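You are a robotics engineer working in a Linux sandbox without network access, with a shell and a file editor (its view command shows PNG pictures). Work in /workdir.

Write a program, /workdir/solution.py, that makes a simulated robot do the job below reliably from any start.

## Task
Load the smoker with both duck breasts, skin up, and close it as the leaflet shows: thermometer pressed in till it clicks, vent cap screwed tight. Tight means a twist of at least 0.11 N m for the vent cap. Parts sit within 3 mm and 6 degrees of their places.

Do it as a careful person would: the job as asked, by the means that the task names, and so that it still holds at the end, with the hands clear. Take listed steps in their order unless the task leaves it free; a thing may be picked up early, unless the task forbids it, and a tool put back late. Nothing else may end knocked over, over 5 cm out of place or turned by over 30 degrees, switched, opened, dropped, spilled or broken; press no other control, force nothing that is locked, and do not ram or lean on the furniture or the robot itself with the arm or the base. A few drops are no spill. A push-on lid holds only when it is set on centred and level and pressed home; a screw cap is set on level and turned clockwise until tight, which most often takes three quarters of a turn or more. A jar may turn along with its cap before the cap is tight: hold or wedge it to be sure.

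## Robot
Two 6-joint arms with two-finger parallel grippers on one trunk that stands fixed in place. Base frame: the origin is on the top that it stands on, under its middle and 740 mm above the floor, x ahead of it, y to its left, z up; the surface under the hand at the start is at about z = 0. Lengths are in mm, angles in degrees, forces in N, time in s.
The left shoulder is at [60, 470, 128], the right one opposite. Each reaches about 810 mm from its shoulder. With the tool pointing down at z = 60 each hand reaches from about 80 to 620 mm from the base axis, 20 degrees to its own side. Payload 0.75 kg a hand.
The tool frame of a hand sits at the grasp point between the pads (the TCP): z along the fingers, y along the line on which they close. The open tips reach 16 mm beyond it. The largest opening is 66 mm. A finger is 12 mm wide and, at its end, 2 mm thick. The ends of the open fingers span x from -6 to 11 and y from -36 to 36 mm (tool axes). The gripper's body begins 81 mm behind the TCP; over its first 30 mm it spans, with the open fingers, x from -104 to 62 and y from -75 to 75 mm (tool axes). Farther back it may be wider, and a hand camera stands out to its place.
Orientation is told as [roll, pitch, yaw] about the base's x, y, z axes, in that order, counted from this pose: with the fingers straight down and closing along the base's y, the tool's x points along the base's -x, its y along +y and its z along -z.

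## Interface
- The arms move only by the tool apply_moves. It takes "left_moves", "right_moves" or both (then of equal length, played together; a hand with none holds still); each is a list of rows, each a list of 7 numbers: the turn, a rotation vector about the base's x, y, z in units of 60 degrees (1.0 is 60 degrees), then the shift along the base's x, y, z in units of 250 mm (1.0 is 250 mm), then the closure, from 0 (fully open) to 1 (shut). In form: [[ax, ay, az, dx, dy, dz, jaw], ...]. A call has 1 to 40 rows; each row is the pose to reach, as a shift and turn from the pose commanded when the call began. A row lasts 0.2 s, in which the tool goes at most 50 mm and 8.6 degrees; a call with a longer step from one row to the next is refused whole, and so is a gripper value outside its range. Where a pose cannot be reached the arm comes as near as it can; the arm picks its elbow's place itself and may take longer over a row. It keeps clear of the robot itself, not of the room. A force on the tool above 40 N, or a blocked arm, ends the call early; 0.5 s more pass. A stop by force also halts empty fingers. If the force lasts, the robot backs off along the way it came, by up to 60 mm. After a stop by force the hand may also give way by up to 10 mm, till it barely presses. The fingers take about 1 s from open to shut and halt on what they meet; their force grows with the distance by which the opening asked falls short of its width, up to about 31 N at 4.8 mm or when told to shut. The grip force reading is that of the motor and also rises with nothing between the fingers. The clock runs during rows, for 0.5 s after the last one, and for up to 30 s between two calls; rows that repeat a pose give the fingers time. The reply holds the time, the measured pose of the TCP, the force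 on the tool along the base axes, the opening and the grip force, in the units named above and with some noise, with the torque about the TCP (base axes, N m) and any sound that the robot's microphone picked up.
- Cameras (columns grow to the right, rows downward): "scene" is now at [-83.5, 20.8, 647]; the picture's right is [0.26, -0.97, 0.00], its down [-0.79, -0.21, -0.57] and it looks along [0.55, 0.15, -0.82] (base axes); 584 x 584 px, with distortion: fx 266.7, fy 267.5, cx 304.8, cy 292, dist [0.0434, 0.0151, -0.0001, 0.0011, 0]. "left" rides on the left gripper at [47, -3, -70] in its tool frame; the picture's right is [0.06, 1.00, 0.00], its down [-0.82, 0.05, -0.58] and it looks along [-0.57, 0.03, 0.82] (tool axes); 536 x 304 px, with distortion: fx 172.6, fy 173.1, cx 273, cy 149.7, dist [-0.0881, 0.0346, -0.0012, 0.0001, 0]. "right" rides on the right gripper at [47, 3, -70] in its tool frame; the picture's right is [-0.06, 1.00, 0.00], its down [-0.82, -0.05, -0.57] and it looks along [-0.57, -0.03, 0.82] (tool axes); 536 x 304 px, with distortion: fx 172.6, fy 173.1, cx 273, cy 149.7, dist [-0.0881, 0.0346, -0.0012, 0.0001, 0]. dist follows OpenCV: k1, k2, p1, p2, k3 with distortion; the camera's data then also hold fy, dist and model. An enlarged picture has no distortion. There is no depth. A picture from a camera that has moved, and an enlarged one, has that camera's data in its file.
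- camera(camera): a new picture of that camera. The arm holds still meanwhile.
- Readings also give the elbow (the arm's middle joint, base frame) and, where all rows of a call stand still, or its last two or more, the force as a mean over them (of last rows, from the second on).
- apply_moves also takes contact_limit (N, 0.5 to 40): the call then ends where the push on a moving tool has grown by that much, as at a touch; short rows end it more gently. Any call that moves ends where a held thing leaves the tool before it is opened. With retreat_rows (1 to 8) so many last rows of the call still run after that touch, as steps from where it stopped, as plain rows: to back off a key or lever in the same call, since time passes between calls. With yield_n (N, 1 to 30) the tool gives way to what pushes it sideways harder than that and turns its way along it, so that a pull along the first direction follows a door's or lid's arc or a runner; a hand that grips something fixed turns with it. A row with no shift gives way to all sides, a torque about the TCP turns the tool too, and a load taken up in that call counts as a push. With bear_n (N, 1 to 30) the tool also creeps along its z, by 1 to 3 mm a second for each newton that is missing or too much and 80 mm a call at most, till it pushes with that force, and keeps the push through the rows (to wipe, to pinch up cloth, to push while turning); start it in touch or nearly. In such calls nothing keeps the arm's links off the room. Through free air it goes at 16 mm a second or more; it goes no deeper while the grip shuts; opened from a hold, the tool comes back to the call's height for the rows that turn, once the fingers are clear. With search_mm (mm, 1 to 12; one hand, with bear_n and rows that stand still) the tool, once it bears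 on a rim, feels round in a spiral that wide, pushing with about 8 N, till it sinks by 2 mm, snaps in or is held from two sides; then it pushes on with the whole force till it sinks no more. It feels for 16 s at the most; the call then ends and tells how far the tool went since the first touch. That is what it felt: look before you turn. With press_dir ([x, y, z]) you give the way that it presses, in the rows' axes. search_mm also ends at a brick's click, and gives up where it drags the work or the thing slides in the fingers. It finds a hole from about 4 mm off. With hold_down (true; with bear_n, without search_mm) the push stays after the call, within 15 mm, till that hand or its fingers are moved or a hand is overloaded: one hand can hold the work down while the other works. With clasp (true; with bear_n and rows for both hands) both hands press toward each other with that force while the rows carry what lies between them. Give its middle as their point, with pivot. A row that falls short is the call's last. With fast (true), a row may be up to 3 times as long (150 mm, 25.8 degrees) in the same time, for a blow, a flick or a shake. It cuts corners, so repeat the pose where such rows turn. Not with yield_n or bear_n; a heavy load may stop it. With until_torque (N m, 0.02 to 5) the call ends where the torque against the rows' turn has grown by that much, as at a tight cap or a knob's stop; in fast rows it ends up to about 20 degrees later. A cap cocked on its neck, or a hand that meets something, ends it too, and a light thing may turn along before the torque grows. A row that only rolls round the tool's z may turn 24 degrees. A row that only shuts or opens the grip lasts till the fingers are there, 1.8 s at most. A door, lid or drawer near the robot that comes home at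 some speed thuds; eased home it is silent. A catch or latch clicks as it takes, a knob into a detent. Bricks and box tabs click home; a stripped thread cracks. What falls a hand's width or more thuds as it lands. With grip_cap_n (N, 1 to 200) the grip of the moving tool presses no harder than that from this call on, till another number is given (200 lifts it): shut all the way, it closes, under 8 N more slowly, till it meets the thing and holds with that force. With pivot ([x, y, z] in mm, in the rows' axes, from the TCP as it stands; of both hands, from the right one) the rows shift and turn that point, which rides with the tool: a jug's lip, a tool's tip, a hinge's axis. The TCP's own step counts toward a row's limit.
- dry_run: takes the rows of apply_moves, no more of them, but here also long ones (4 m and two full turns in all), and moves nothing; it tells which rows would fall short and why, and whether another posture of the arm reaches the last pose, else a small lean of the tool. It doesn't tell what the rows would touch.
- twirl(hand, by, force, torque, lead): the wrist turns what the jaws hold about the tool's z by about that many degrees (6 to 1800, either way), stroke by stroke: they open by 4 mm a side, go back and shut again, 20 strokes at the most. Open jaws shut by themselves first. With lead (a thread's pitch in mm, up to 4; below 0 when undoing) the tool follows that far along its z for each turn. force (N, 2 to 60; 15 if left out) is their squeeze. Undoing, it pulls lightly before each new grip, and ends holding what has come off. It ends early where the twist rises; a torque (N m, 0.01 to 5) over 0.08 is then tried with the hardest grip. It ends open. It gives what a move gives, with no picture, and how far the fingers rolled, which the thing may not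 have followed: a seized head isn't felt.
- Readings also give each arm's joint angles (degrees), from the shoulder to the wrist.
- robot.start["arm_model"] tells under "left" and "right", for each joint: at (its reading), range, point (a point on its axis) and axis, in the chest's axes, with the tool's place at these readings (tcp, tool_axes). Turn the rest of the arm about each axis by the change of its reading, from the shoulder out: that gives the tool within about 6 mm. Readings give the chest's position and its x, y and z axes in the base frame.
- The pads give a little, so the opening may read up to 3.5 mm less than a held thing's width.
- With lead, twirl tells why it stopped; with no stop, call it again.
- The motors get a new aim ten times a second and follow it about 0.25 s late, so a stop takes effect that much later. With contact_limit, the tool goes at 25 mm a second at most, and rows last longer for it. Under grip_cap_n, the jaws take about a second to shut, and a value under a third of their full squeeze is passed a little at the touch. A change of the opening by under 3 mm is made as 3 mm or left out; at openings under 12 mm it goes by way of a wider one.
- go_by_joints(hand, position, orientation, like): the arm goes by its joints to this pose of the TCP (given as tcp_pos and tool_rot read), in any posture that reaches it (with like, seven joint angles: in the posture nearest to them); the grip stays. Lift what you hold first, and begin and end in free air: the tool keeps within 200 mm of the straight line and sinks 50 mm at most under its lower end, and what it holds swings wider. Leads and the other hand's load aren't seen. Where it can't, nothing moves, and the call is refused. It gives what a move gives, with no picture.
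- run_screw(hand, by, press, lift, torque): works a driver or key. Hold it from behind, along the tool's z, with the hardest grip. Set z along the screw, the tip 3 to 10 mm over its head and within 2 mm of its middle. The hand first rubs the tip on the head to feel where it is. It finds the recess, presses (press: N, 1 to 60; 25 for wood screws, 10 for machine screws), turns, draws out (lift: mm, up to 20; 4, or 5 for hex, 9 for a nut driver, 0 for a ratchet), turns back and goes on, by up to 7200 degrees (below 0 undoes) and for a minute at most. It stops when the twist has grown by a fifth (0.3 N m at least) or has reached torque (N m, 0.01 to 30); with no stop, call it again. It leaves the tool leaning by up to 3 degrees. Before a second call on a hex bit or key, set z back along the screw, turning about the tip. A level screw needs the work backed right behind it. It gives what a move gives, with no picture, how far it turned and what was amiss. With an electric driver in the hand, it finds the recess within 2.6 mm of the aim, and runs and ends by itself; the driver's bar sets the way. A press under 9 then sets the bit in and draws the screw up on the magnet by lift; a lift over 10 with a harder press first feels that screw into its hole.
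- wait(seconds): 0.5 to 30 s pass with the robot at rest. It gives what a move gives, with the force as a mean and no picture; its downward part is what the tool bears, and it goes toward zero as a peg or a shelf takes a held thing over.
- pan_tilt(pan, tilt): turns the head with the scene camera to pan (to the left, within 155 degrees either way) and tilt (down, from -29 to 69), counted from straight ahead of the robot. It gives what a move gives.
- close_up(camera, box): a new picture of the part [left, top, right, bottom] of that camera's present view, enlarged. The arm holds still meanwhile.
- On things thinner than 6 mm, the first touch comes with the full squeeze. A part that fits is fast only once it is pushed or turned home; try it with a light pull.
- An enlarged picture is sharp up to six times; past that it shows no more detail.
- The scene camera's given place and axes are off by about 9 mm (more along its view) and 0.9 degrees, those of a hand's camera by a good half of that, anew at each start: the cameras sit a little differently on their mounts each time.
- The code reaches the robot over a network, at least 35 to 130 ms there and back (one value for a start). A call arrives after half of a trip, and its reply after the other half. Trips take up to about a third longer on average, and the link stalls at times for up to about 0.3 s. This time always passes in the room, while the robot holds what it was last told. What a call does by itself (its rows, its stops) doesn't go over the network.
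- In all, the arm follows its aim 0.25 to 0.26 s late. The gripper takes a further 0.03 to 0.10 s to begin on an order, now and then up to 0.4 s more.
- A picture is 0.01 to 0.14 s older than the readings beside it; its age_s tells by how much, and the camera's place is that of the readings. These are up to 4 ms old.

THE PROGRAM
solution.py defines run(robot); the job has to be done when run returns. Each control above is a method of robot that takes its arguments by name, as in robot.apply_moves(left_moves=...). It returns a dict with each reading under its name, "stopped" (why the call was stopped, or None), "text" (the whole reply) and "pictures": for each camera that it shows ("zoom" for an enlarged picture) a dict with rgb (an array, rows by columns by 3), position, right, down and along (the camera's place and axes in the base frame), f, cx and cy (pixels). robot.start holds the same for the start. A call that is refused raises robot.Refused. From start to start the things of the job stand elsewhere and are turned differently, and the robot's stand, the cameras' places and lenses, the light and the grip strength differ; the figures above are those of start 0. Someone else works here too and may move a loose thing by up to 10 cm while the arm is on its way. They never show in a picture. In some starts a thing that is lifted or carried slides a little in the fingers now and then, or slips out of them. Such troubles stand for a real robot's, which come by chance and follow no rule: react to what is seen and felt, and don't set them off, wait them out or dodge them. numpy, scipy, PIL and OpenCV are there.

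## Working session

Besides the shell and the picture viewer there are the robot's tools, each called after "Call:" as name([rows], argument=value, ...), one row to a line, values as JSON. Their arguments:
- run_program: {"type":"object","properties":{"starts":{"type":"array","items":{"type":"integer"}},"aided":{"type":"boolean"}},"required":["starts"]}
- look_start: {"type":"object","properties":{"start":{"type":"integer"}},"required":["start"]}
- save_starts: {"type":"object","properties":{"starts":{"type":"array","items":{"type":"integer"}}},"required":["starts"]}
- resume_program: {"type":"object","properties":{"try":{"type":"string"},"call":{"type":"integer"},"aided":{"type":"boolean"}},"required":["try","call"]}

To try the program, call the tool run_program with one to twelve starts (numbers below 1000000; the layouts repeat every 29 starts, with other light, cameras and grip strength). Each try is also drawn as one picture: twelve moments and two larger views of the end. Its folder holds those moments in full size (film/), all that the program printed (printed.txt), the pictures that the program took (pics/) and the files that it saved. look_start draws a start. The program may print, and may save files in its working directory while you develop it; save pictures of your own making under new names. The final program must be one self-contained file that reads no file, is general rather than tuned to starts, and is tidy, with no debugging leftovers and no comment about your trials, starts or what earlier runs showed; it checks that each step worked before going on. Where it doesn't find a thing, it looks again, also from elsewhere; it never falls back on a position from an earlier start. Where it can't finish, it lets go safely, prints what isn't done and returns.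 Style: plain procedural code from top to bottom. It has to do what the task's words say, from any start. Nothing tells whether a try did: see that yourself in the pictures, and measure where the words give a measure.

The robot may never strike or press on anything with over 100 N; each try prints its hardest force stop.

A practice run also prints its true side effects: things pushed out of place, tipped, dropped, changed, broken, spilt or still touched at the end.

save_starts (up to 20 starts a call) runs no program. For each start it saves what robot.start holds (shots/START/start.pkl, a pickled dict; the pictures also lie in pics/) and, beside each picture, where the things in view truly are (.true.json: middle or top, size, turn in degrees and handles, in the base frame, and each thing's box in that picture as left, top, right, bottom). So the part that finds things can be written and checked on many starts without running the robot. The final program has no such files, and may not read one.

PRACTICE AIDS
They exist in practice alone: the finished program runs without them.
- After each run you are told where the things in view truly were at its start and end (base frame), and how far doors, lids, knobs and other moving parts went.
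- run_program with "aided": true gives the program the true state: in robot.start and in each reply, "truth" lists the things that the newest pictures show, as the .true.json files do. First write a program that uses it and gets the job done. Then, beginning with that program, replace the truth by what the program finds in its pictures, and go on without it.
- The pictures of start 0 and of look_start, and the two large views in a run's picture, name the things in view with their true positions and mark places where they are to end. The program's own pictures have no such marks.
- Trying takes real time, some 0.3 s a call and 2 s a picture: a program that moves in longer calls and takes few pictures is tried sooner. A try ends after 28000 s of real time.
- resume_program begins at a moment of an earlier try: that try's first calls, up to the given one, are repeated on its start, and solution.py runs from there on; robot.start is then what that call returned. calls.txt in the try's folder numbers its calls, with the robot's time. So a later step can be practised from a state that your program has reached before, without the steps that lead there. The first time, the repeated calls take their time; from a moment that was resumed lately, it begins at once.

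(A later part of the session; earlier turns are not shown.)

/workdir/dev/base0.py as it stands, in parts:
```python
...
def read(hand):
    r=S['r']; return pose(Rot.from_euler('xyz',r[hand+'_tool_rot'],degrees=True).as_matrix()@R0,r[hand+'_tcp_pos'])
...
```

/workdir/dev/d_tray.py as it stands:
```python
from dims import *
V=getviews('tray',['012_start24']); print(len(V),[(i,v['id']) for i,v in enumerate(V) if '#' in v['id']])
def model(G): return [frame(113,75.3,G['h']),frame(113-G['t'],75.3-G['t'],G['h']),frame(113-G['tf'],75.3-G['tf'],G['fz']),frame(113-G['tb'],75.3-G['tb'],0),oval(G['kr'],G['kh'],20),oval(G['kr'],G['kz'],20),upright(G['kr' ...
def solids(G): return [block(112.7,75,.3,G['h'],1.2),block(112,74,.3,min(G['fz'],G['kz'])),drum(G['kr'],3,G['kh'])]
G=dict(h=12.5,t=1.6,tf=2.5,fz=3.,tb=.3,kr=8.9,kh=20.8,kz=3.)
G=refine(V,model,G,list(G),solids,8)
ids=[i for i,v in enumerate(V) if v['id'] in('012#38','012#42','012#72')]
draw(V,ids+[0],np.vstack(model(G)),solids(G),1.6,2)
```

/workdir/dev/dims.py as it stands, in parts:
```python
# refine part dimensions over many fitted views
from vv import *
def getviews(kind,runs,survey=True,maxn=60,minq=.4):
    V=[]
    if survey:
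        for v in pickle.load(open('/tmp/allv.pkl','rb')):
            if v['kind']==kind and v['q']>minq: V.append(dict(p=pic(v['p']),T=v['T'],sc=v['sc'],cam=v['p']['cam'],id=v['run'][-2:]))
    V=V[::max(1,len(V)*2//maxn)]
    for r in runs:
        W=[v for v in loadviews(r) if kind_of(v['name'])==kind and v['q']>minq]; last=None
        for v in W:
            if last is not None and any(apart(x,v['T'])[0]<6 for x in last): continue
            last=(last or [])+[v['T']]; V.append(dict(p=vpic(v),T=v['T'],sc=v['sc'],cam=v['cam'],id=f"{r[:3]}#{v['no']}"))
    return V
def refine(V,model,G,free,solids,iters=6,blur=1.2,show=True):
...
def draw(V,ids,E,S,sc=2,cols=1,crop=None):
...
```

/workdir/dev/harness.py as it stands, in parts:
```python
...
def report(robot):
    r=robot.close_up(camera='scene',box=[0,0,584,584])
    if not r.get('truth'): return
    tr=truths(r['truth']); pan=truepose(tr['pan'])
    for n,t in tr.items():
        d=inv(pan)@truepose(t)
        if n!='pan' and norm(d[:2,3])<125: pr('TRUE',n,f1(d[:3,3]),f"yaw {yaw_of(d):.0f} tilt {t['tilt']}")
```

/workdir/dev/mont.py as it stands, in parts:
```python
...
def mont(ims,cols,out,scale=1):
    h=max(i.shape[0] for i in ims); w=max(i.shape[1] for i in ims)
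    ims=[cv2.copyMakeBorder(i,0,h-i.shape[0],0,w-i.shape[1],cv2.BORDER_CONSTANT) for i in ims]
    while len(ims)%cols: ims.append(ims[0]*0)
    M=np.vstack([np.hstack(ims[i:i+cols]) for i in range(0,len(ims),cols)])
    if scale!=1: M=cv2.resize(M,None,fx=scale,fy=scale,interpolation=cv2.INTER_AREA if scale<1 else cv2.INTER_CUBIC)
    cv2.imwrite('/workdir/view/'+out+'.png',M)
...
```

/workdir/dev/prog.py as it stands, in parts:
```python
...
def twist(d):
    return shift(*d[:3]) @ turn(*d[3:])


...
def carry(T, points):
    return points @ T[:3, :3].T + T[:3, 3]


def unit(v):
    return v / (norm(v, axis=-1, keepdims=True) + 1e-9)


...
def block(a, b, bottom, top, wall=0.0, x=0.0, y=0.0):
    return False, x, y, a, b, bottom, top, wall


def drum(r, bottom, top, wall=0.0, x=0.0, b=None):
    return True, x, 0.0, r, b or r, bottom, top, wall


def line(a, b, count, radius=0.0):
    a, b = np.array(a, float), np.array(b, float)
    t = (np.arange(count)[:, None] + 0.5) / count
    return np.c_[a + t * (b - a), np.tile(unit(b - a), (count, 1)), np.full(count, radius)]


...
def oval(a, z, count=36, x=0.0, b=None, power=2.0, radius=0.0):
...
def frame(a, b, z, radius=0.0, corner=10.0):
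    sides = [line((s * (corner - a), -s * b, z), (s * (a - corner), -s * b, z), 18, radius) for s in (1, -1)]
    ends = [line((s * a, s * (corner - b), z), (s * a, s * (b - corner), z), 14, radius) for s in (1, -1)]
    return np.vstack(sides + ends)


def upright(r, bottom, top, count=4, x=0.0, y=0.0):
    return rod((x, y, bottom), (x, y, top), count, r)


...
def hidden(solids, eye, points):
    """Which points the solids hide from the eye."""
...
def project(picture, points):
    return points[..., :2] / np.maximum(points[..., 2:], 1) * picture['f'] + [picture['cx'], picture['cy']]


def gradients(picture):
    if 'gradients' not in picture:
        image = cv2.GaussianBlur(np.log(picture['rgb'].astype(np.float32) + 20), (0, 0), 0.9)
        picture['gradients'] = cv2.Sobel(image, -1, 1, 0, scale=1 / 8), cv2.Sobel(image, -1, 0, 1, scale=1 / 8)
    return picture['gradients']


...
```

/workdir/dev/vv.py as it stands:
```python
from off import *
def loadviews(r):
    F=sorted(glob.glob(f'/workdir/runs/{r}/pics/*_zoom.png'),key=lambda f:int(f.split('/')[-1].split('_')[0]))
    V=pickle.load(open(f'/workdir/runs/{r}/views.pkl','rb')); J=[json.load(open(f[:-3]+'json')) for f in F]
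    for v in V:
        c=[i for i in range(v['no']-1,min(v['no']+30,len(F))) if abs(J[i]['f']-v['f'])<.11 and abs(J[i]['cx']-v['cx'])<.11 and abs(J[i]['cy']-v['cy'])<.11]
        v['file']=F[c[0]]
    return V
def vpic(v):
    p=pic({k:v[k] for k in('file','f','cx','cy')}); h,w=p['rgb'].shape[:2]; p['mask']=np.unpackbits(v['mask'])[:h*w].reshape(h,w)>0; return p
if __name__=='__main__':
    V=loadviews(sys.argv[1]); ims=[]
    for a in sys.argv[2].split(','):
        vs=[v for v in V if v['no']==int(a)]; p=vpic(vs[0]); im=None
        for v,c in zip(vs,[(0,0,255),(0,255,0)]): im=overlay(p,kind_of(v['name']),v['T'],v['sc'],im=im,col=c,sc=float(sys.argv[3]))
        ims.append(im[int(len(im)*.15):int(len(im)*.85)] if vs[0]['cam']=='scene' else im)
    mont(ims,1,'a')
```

View /workdir/view/a.png

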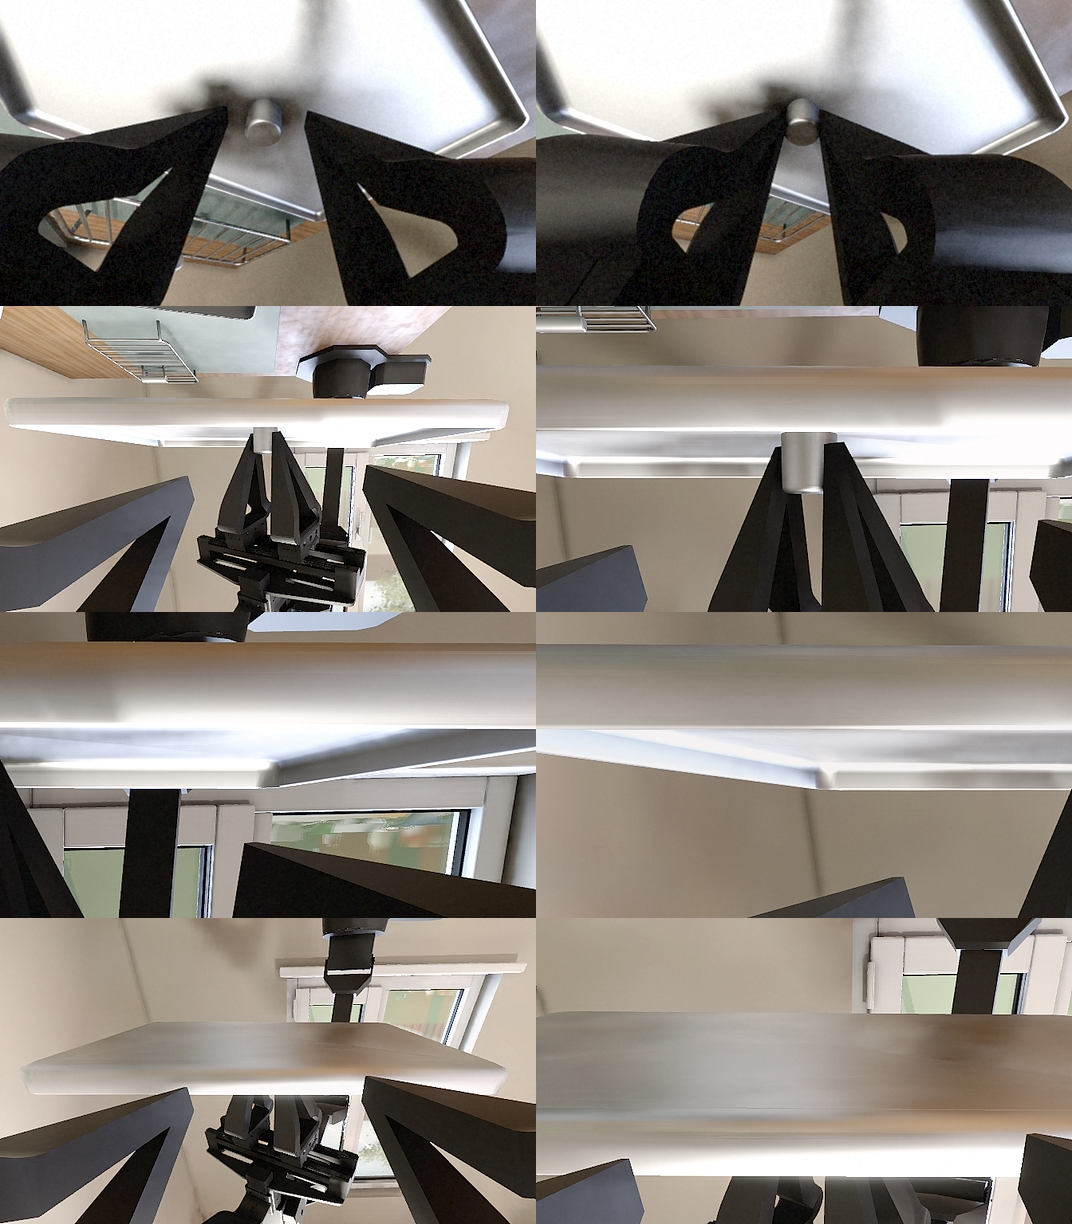

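```bash
cd /workdir/dev; cp /tmp/allv.pkl allv.pkl; sed -i "s#^from vv import \*#from vv import *\nstate['random']=np.random.default_rng(0)#; s#/tmp/allv.pkl#/workdir/dev/allv.pkl#" dims.py; time python d_tray.py
```

```text
32 [(24, '012#38'), (25, '012#39'), (26, '012#40'), (27, '012#42'), (28, '012#46'), (29, '012#51'), (30, '012#55'), (31, '012#72')]
0 q 0.684 {'h': 12.5, 't': 1.4, 'tf': 2.3, 'fz': 3.3, 'tb': 0.5, 'kr': 8.8, 'kh': 20.4, 'kz': 3.0}
7 q 0.741 {'h': 10.8, 't': 0.0, 'tf': 1.9, 'fz': 2.3, 'tb': -0.0, 'kr': 8.9, 'kh': 18.0, 'kz': -0.2}
sd [2.1 0.8 1.3 2.7 1.7 0.7 4.5 6.5]
support {0: '0.86/1113', 1: '0.86/1113', 2: '0.70/1107', 3: '0.59/330', 4: '0.55/558', 5: '0.53/286', 6: '0.71/224'}
real	0m6.608s
user	0m6.182s
sys	0m0.420s
```

View /workdir/view/a.png

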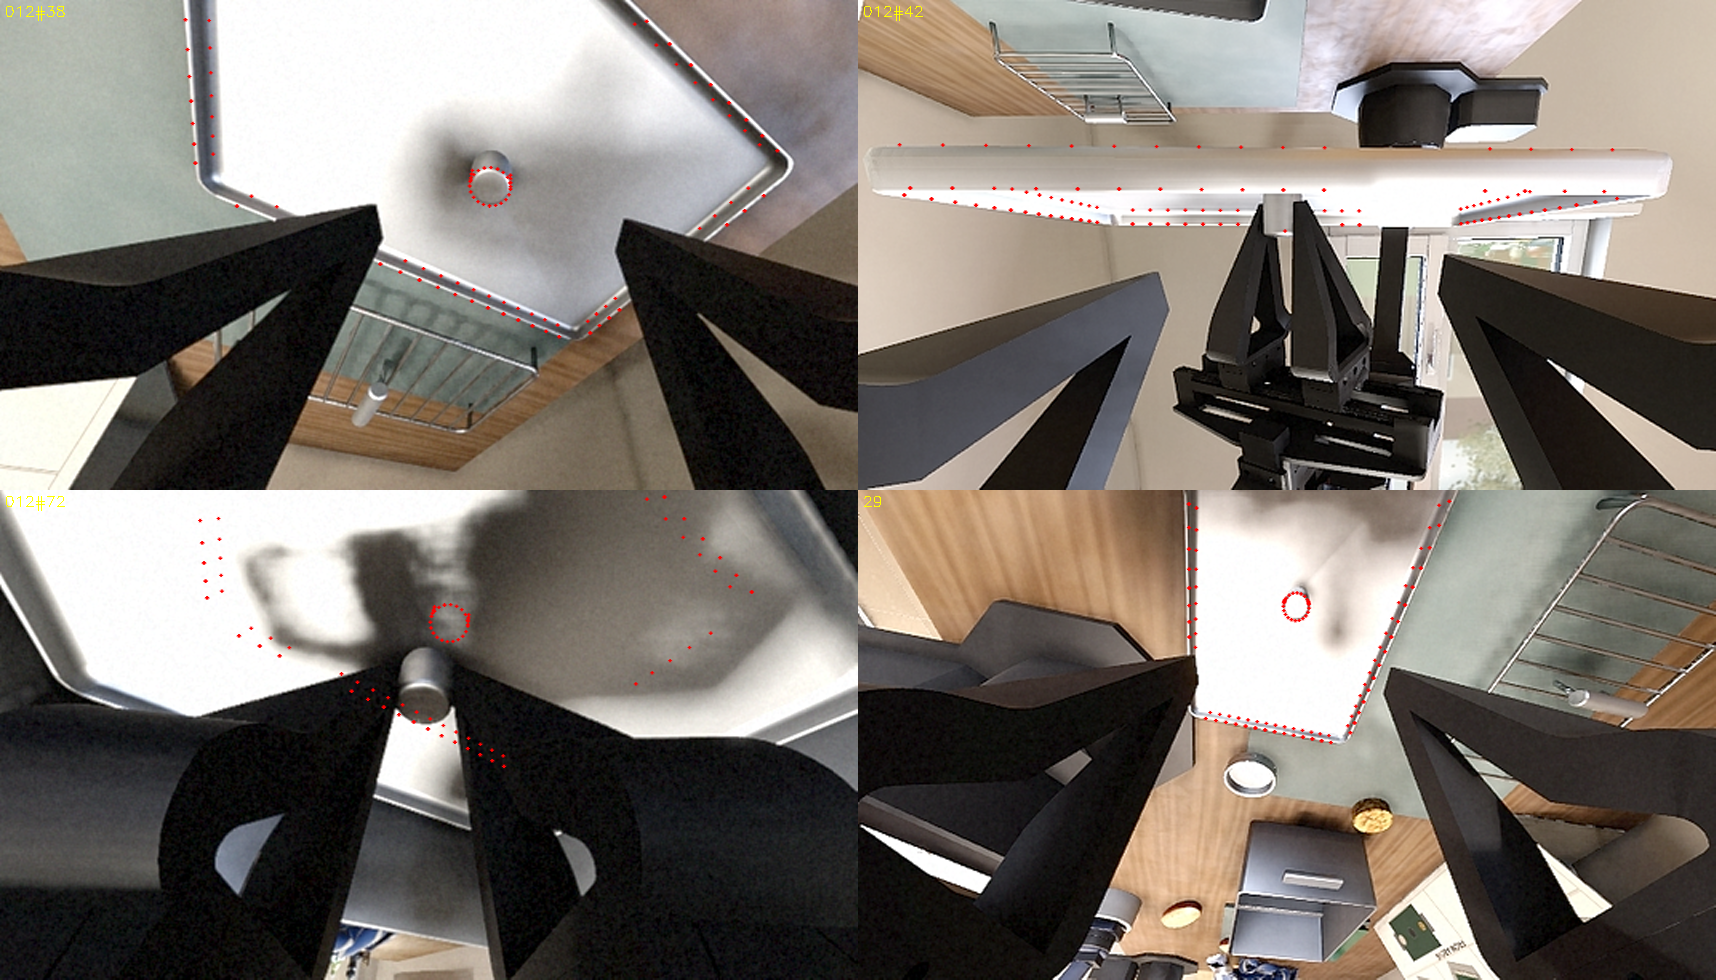

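```bash
cd /workdir/dev; python - <<'E'
import re
s=open('harness.py').read()
s=s.replace("""    r=robot.close_up(camera='scene',box=[0,0,584,584])
""","""    r=robot.close_up(camera='scene',box=[0,0,584,584]); N[0]+=1
""")
open('harness.py','w').write(s)
s=open('dims.py').read()
s=s.replace("v['q']>minq]; last=None","v['q']>minq and not(r[:3]=='012' and v['no']>68)]; last=None")
open('dims.py','w').write(s)
E
cat > d_tray.py <<'E'
from dims import *
for r in(1.0,1.4,1.8):
    V=getviews('tray',['012_start24'])
    def model(G): return [frame(113-r,75.3-r,G['h']-r,r),frame(113-r,75.3-r,G['h']-r,-r),frame(113-G['tf'],75.3-G['tf'],G['fz']),frame(113-G['tb'],75.3-G['tb'],0),oval(G['kr']-1,20,20,radius=1),oval(G['kr'],3,20),upright(G['kr'],4,19)]
    def solids(G): return [block(112.7,75,.3,G['h']-1,1.2),block(112,74,.3,min(G['fz'],2.8)),drum(G['kr']-.3,3,20)]
    G=dict(h=12.8,tf=3.,fz=3.,tb=.3,kr=8.9)
    G=refine(V,model,G,list(G),solids,8)
    print('knob z',np.median([ (v['T']@[0,0,0,1])[2] for v in V]))
    if r==1.4:
        ids=[i for i,v in enumerate(V) if v['id'] in('012#38','012#42','012#55')]
        draw(V,ids+[1],np.vstack(model(G)),solids(G),1.6,2)
E
time python d_tray.py
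```

```text
0 q 0.689 {'h': 12.4, 'tf': 3.6, 'fz': 4.0, 'tb': 0.6, 'kr': 8.7}
7 q 0.734 {'h': 12.0, 'tf': 4.7, 'fz': 6.1, 'tb': 0.5, 'kr': 8.6}
sd [2.5 1.  2.8 2.  0.6]
support {0: '0.79/1074', 1: '0.73/1098', 2: '0.81/1096', 3: '0.70/145', 4: '0.55/538', 5: '0.59/302', 6: '0.73/216'}
knob z 154.605760434893
0 q 0.695 {'h': 12.7, 'tf': 3.4, 'fz': 3.6, 'tb': 0.7, 'kr': 8.8}
7 q 0.704 {'h': 13.0, 'tf': 3.4, 'fz': 4.0, 'tb': 3.3, 'kr': 8.8}
sd [ 3.   1.2  3.5 10.1  0.7]
support {0: '0.80/1062', 1: '0.66/1098', 2: '0.78/1077', 3: '0.63/72', 4: '0.54/537', 5: '0.54/304', 6: '0.74/217'}
knob z 154.9100620203614
0 q 0.666 {'h': 13.1, 'tf': 3.2, 'fz': 3.9, 'tb': 0.6, 'kr': 8.8}
7 q 0.683 {'h': 14.4, 'tf': 3.3, 'fz': 5.4, 'tb': 1.3, 'kr': 8.9}
sd [3.3 1.2 3.7 4.4 0.7]
support {0: '0.84/1064', 1: '0.57/1102', 2: '0.77/1083', 3: '0.67/88', 4: '0.53/541', 5: '0.54/296', 6: '0.72/217'}
knob z 156.0952708670903
real	0m20.355s
user	0m19.804s
sys	0m0.540s
```

View /workdir/view/a.png

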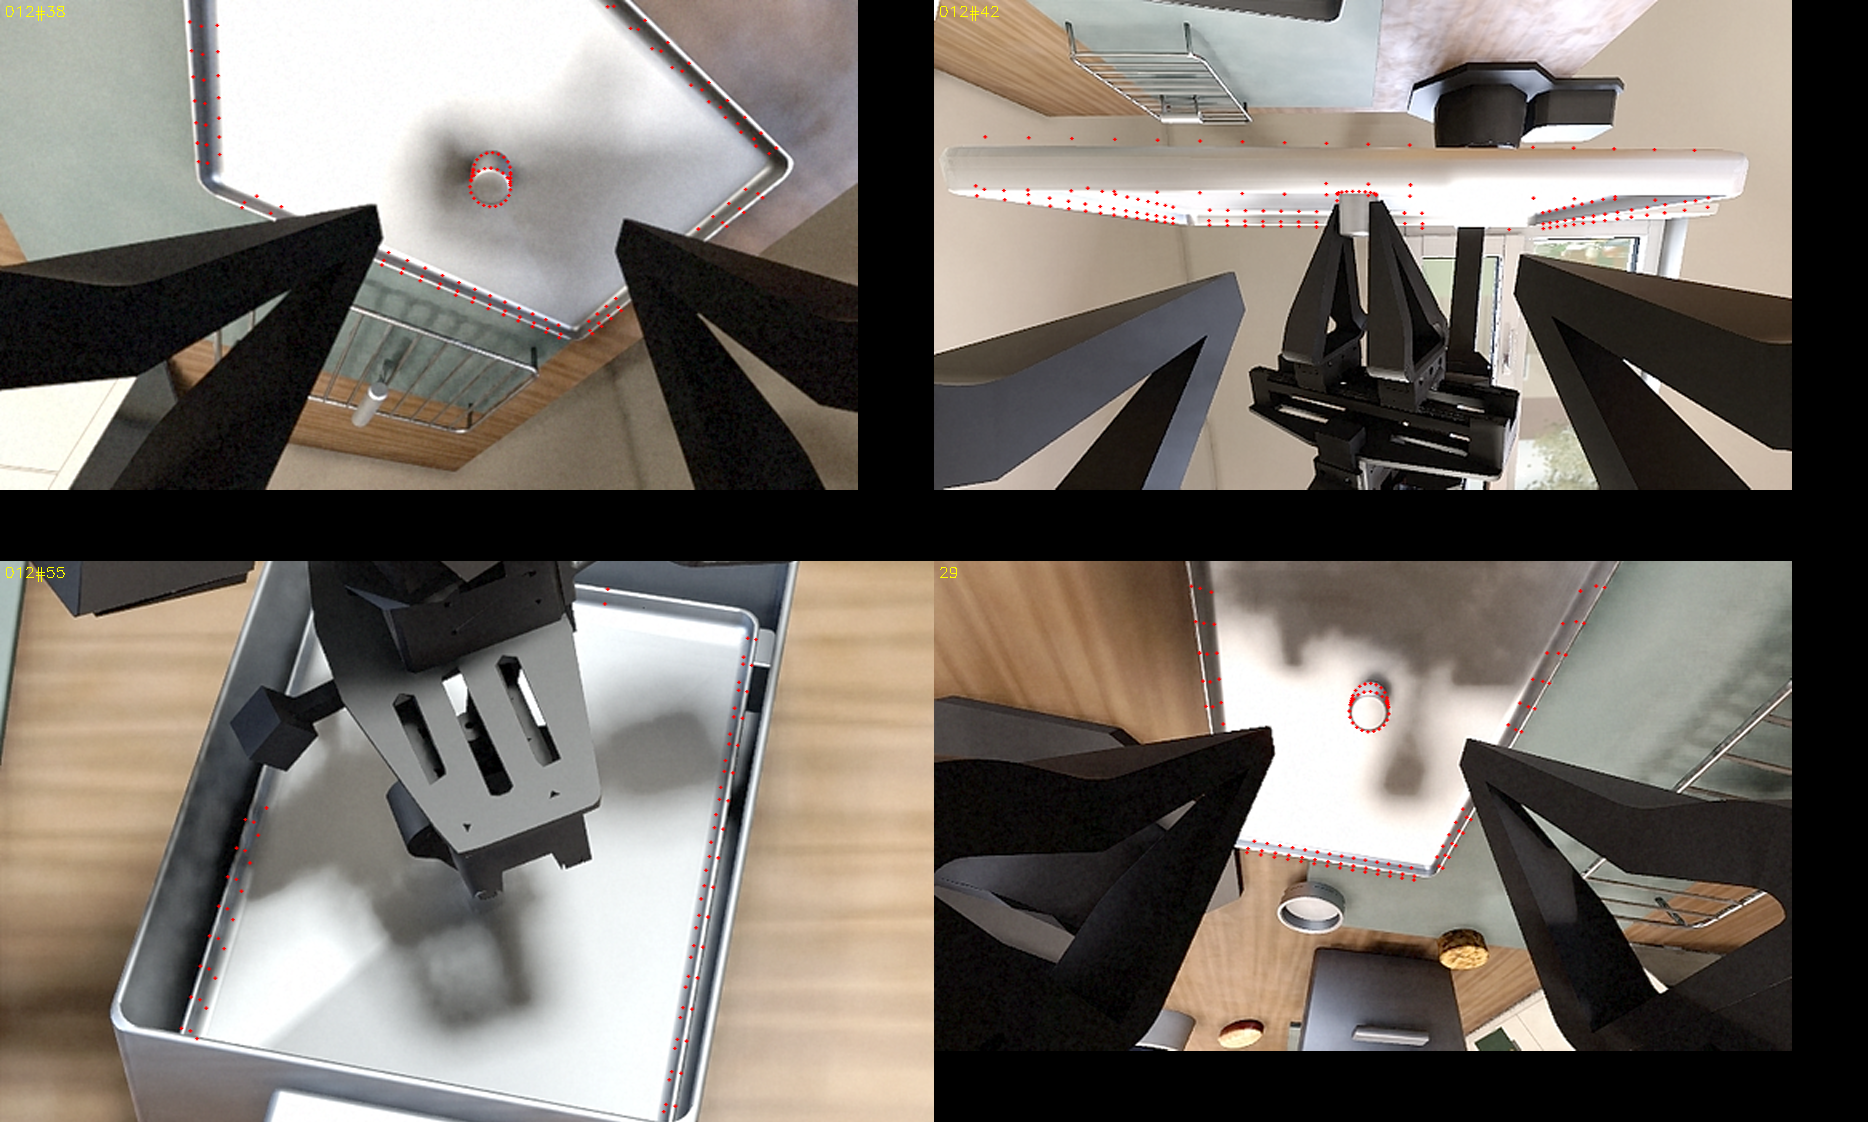

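```bash
cd /workdir/dev; cat > d_pan.py <<'E'
from dims import *
for r in(1.3,):
    V=getviews('pan',['012_start24'],maxn=50)
    print([(i,v['id']) for i,v in enumerate(V) if '#' in v['id']])
    def model(G): return [frame(G['a']-r,82.5-r,94-r,r),frame(G['a']-G['t']+r,82.5-G['t']+r,94-r,-r),frame(G['a']-G['tb'],82.5-G['tb'],0),
        np.vstack([line((-95,s*G['fy'],4),(95,s*G['fy'],4),18) for s in(1,-1)]),
        oval(G['r1'],G['rz']),oval(G['r2'],G['rz']),oval(G['r3'],G['z3']),oval(G['r3'],4),oval(G['r2'],4),
        np.vstack([line((s*G['l1'],-60,G['lz']),(s*G['l1'],60,G['lz']),14) for s in(1,-1)]),
        np.vstack([line((s*G['l2'],-60,G['lz']),(s*G['l2'],60,G['lz']),14) for s in(1,-1)]),
        np.vstack([line((s*G['l1'],-60,G['lb']),(s*G['l1'],60,G['lb']),14) for s in(1,-1)]),
        np.vstack([line((s*(142-1.5),-26,G['hz']),(s*(142-1.5),26,G['hz']),8,s*1.5*k) for s in(1,-1) for k in(1,-1)])]
    def solids(G): return [block(119.6,82.1,0,93,2),block(118,80,0,4),drum(G['r2'],4,G['rz']-1,3),*[block((118-G['l1'])/2,78,G['lb'],G['lz'],x=s*(118+G['l1'])/2) for s in(1,-1)],*[block(10,35,G['hz']-1,G['hz']+1,x=s*130) for s in(1,-1)]]
    G=dict(a=120.,t=2.6,tb=.3,fy=79.5,r1=30.8,r2=32.4,rz=10.5,r3=29.,z3=8.5,l1=101.,l2=117.5,lz=30.5,lb=27.5,hz=77.)
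    G=refine(V,model,G,[k for k in G if k!='a'],solids,8)
    ids=[i for i,v in enumerate(V) if v['id'] in('012#9','012#11','012#32','012#37')]
    draw(V,ids,np.vstack(model(G)),solids(G),1.7,2)
E
time python d_pan.py
```

```text
[(25, '012#9'), (26, '012#10'), (27, '012#11'), (28, '012#12'), (29, '012#13'), (30, '012#19'), (31, '012#20'), (32, '012#23'), (33, '012#26'), (34, '012#32'), (35, '012#33')]
0 q 0.629 {'t': 2.1, 'tb': -0.1, 'fy': 79.4, 'r1': 31.0, 'r2': 32.4, 'rz': 9.2, 'r3': 28.7, 'z3': 7.2, 'l1': 100.8, 'l2': 118.1, 'lz': 29.4, 'lb': 28.3, 'hz': 77.4}
7 q 0.726 {'t': 1.8, 'tb': -0.1, 'fy': 79.5, 'r1': 31.4, 'r2': 32.0, 'rz': 8.3, 'r3': 28.8, 'z3': 7.1, 'l1': 101.4, 'l2': 120.3, 'lz': 28.5, 'lb': 28.5, 'hz': 79.8}
sd [0.7 1.4 0.9 0.6 0.6 1.7 0.5 2.  1.3 2.  2.5 2.5 1.6]
support {0: '0.76/1313', 1: '0.84/431', 2: '0.57/159', 3: '0.76/841', 4: '0.65/1036', 5: '0.64/1046', 6: '0.73/1019', 7: '0.78/900', 8: '0.59/480', 9: '0.91/572', 10: '0.42/84', 11: '0.91/572', 12: '0.62/330'}
real	0m15.815s
user	0m15.163s
sys	0m0.565s
```

View /workdir/view/a.png

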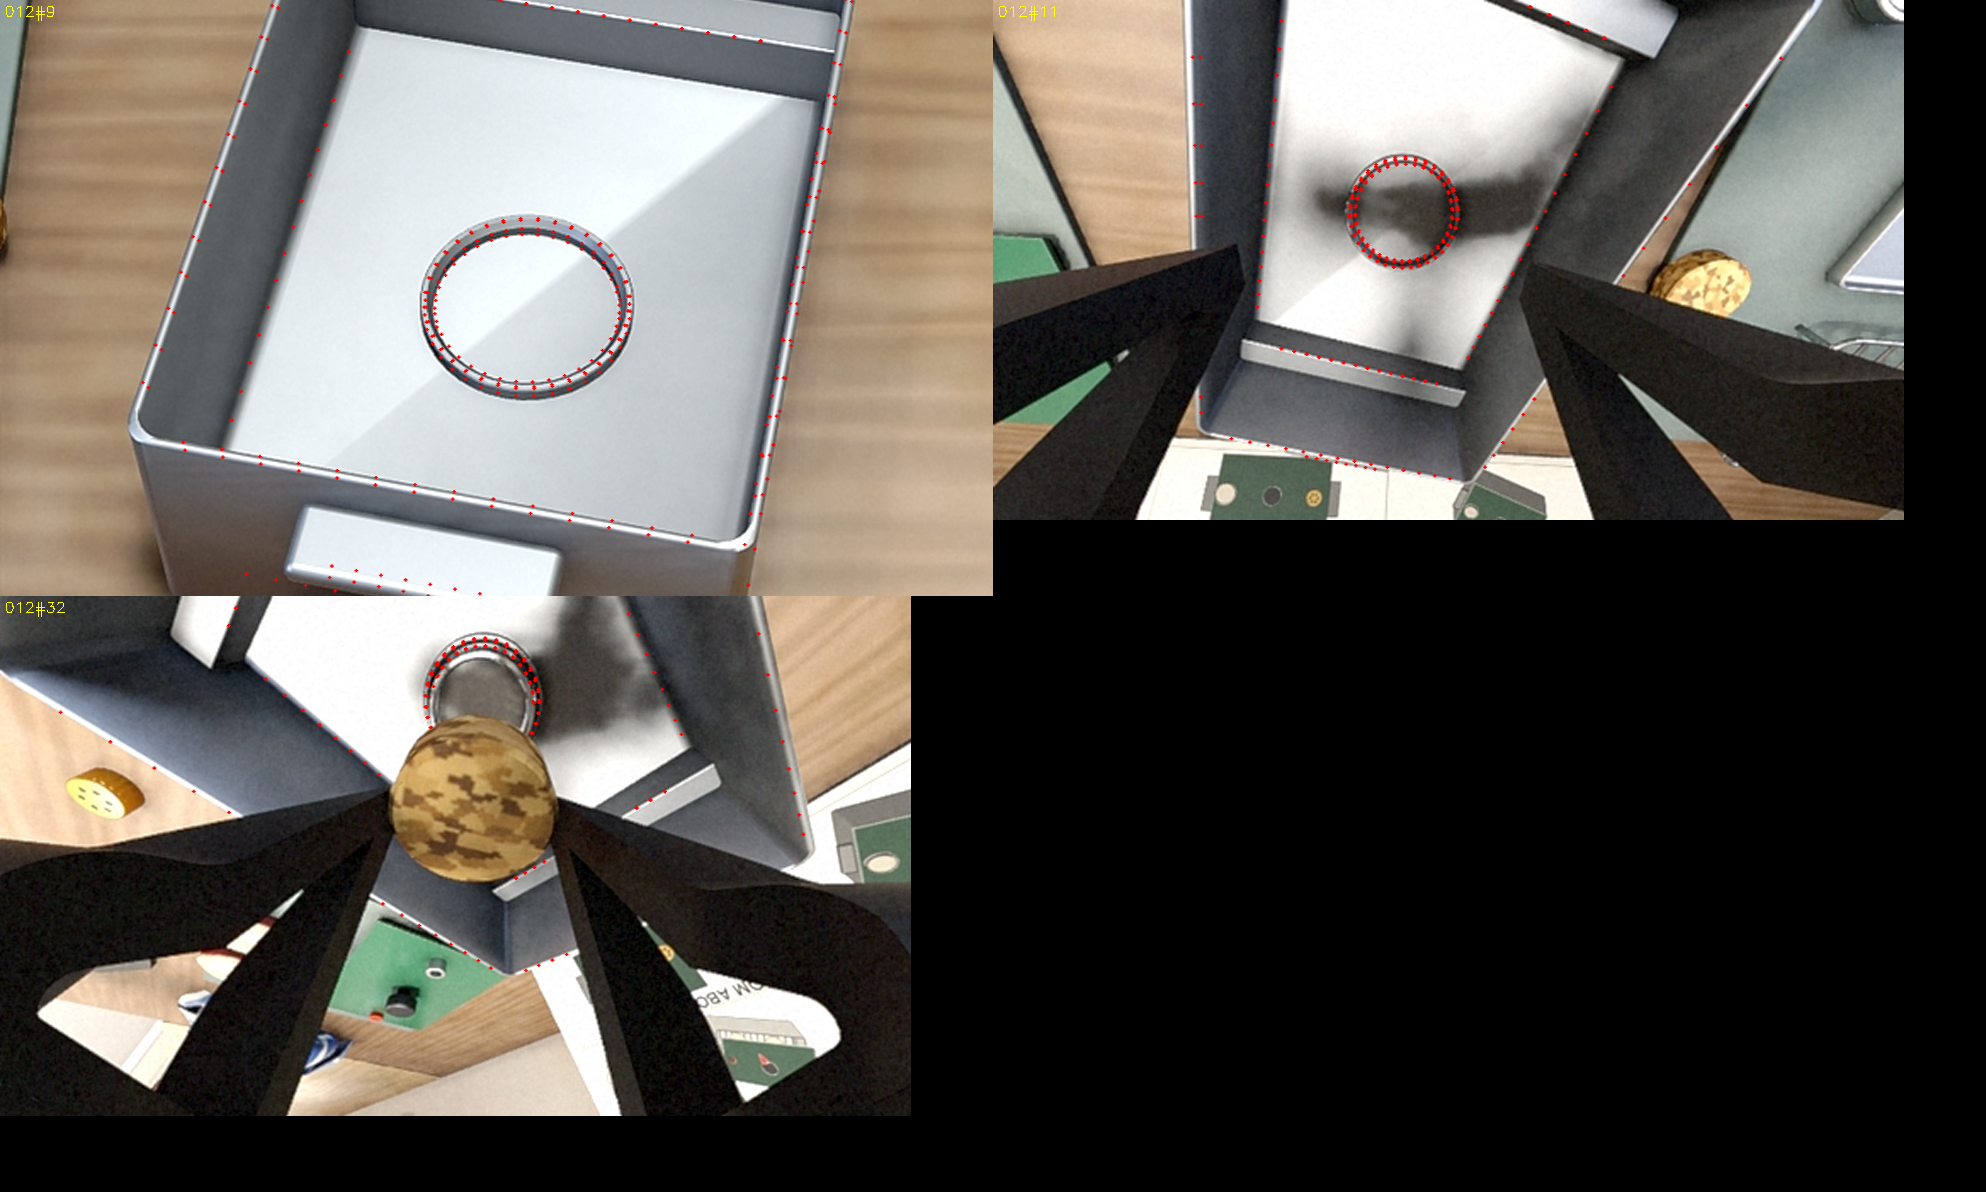

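```bash
cd /workdir/dev; cat >> dims.py <<'E'
def repose(V,E,S,root=np.diag([2,2,2,1,1,1.])):
    qs=[]
    for v in V:
        c,_,sup=fit([(v['p'],E)],v['T'],root,S,v['sc'],rounds=((True,1.6),(False,1.2),(False,.9)))
        v['T']=v['T']@twist(root@c); v['q']=sup.mean() if len(sup) else 0; qs.append(v['q'])
    print('q',np.mean(qs))
def section(V,piece,us,zs,S,marks=(),sc=22):
    H=np.zeros((len(zs),len(us))); C=H+1e-9
    base=piece(0,0); du=piece(1,0)-base if piece(1,0).shape==base.shape else None
    U,Z=np.meshgrid(us,zs); a,b=piece(us[0],0),piece(us[-1],0)
    for v in V:
        p=v['p']; T=v['T']; eye=inv(T)[:3,3]
        pts=a[None,:,:3]+(b-a)[None,:,:3]*((U.ravel()-us[0])/(us[-1]-us[0]))[:,None,None]+Z.ravel()[:,None,None]*[0,0,1]
        n=len(a); pts=pts.reshape(-1,3); al=np.tile(a[:,3:6],(U.size,1)); X=carry(T,pts); px=project(p,X); h,w=p['rgb'].shape[:2]
        ok=(X[:,2]>20)&(px>3).all(1)&(px<[w-4,h-4]).all(1)&~hidden(S,eye,pts)
        for s,o in v['sc']: ok&=~hidden(s,inv(o)[:3,3],carry(inv(o),X))
        ok[ok]=~p['mask'][px[ok,1].astype(int),px[ok,0].astype(int)]
        t=unit(project(p,carry(T,pts+.2*al))-px); g=px.astype(np.float32).reshape(-1,n,2)
        gx,gy=(cv2.remap(im,g,None,cv2.INTER_LINEAR).reshape(-1,3) for im in gradients(p))
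        e=norm(-gx*t[:,1:]+gy*t[:,:1],axis=1); e=np.sqrt(e); wgt=(p['f']/X[:,2].clip(20)).clip(0,3)**2*ok
        H+=(e*wgt).reshape(-1,n).sum(1).reshape(H.shape); C+=wgt.reshape(-1,n).sum(1).reshape(H.shape)
    H=H/(C+.03*C.max()); H=(H/H.max())**2; k=sc*(us[1]-us[0])
    im=cv2.applyColorMap(cv2.resize((H[::-1]*255).astype(np.uint8),None,fx=k,fy=k,interpolation=cv2.INTER_CUBIC),cv2.COLORMAP_INFERNO)
    X=lambda u:int((u-us[0])*sc+k/2); Y=lambda z:int((zs[-1]-z)*sc+k/2)
    for u in range(int(us[0]+1),int(us[-1])+1):
        if u%2==0: cv2.putText(im,str(u),(X(u)-10,len(im)-3),0,.4,(255,255,255))
        for z in range(int(zs[0]+1),int(zs[-1])+1):
            if z%2==0 and u%2==0: cv2.circle(im,(X(u),Y(z)),1,(255,255,255),-1)
    for z in range(int(zs[0]+1),int(zs[-1])+1):
        if z%2==0: cv2.putText(im,str(z),(0,Y(z)+4),0,.4,(255,255,255))
    for u,z in marks: cv2.circle(im,(X(u),Y(z)),5,(0,255,0),1)
    return im
R=lambda a,b:np.arange(a,b,.25)
circ=lambda x=0:(lambda u,z:oval(max(u,.1),z,24,x))
xl=lambda h=55:(lambda u,z:np.vstack([line((s*u,-h,z),(s*u,h,z),10) for s in(1,-1)]))
yl=lambda h=85:(lambda u,z:np.vstack([line((-h,s*u,z),(h,s*u,z),12) for s in(1,-1)]))
E
cat > d_pan.py <<'E'
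from dims import *
V=getviews('pan',['012_start24'],maxn=100); r=1.2
E=np.vstack([frame(120-r,82.5-r,94-r,r),frame(120-r,82.5-r,94-r,-r),frame(120,82.5,0),frame(101,79.7,4)])
S=[block(119.6,82.1,0,93,1.6),block(118,80,0,4),*[block(8.5,78,4,28,x=s*109.5) for s in(1,-1)]]
repose(V,E,S)
S0=[block(119.3,81.8,0,91,1.2),block(118,80,0,2)]
S1=S0+[block(8,78,4,26,x=s*110.5) for s in(1,-1)]
ims=[section(V,circ(),R(24,40),R(0,16),S0+[drum(32,2,8,2)]),section(V,xl(),R(96,122),R(22,36),S1),section(V,xl(),R(96,112),R(-2,12),S1),section(V,yl(),R(74,88),R(-3,11),S0),section(V,yl(),R(74,88),R(86,100),S0),section(V,xl(),R(112,126),R(86,100),S0),section(V,xl(22),R(132,146),R(68,84),S0)]
mont(ims,3,'a')
E
time python d_pan.py
```

```text
q 0.7470288330756906
real	1m50.064s
user	1m49.402s
sys	0m0.694s
```

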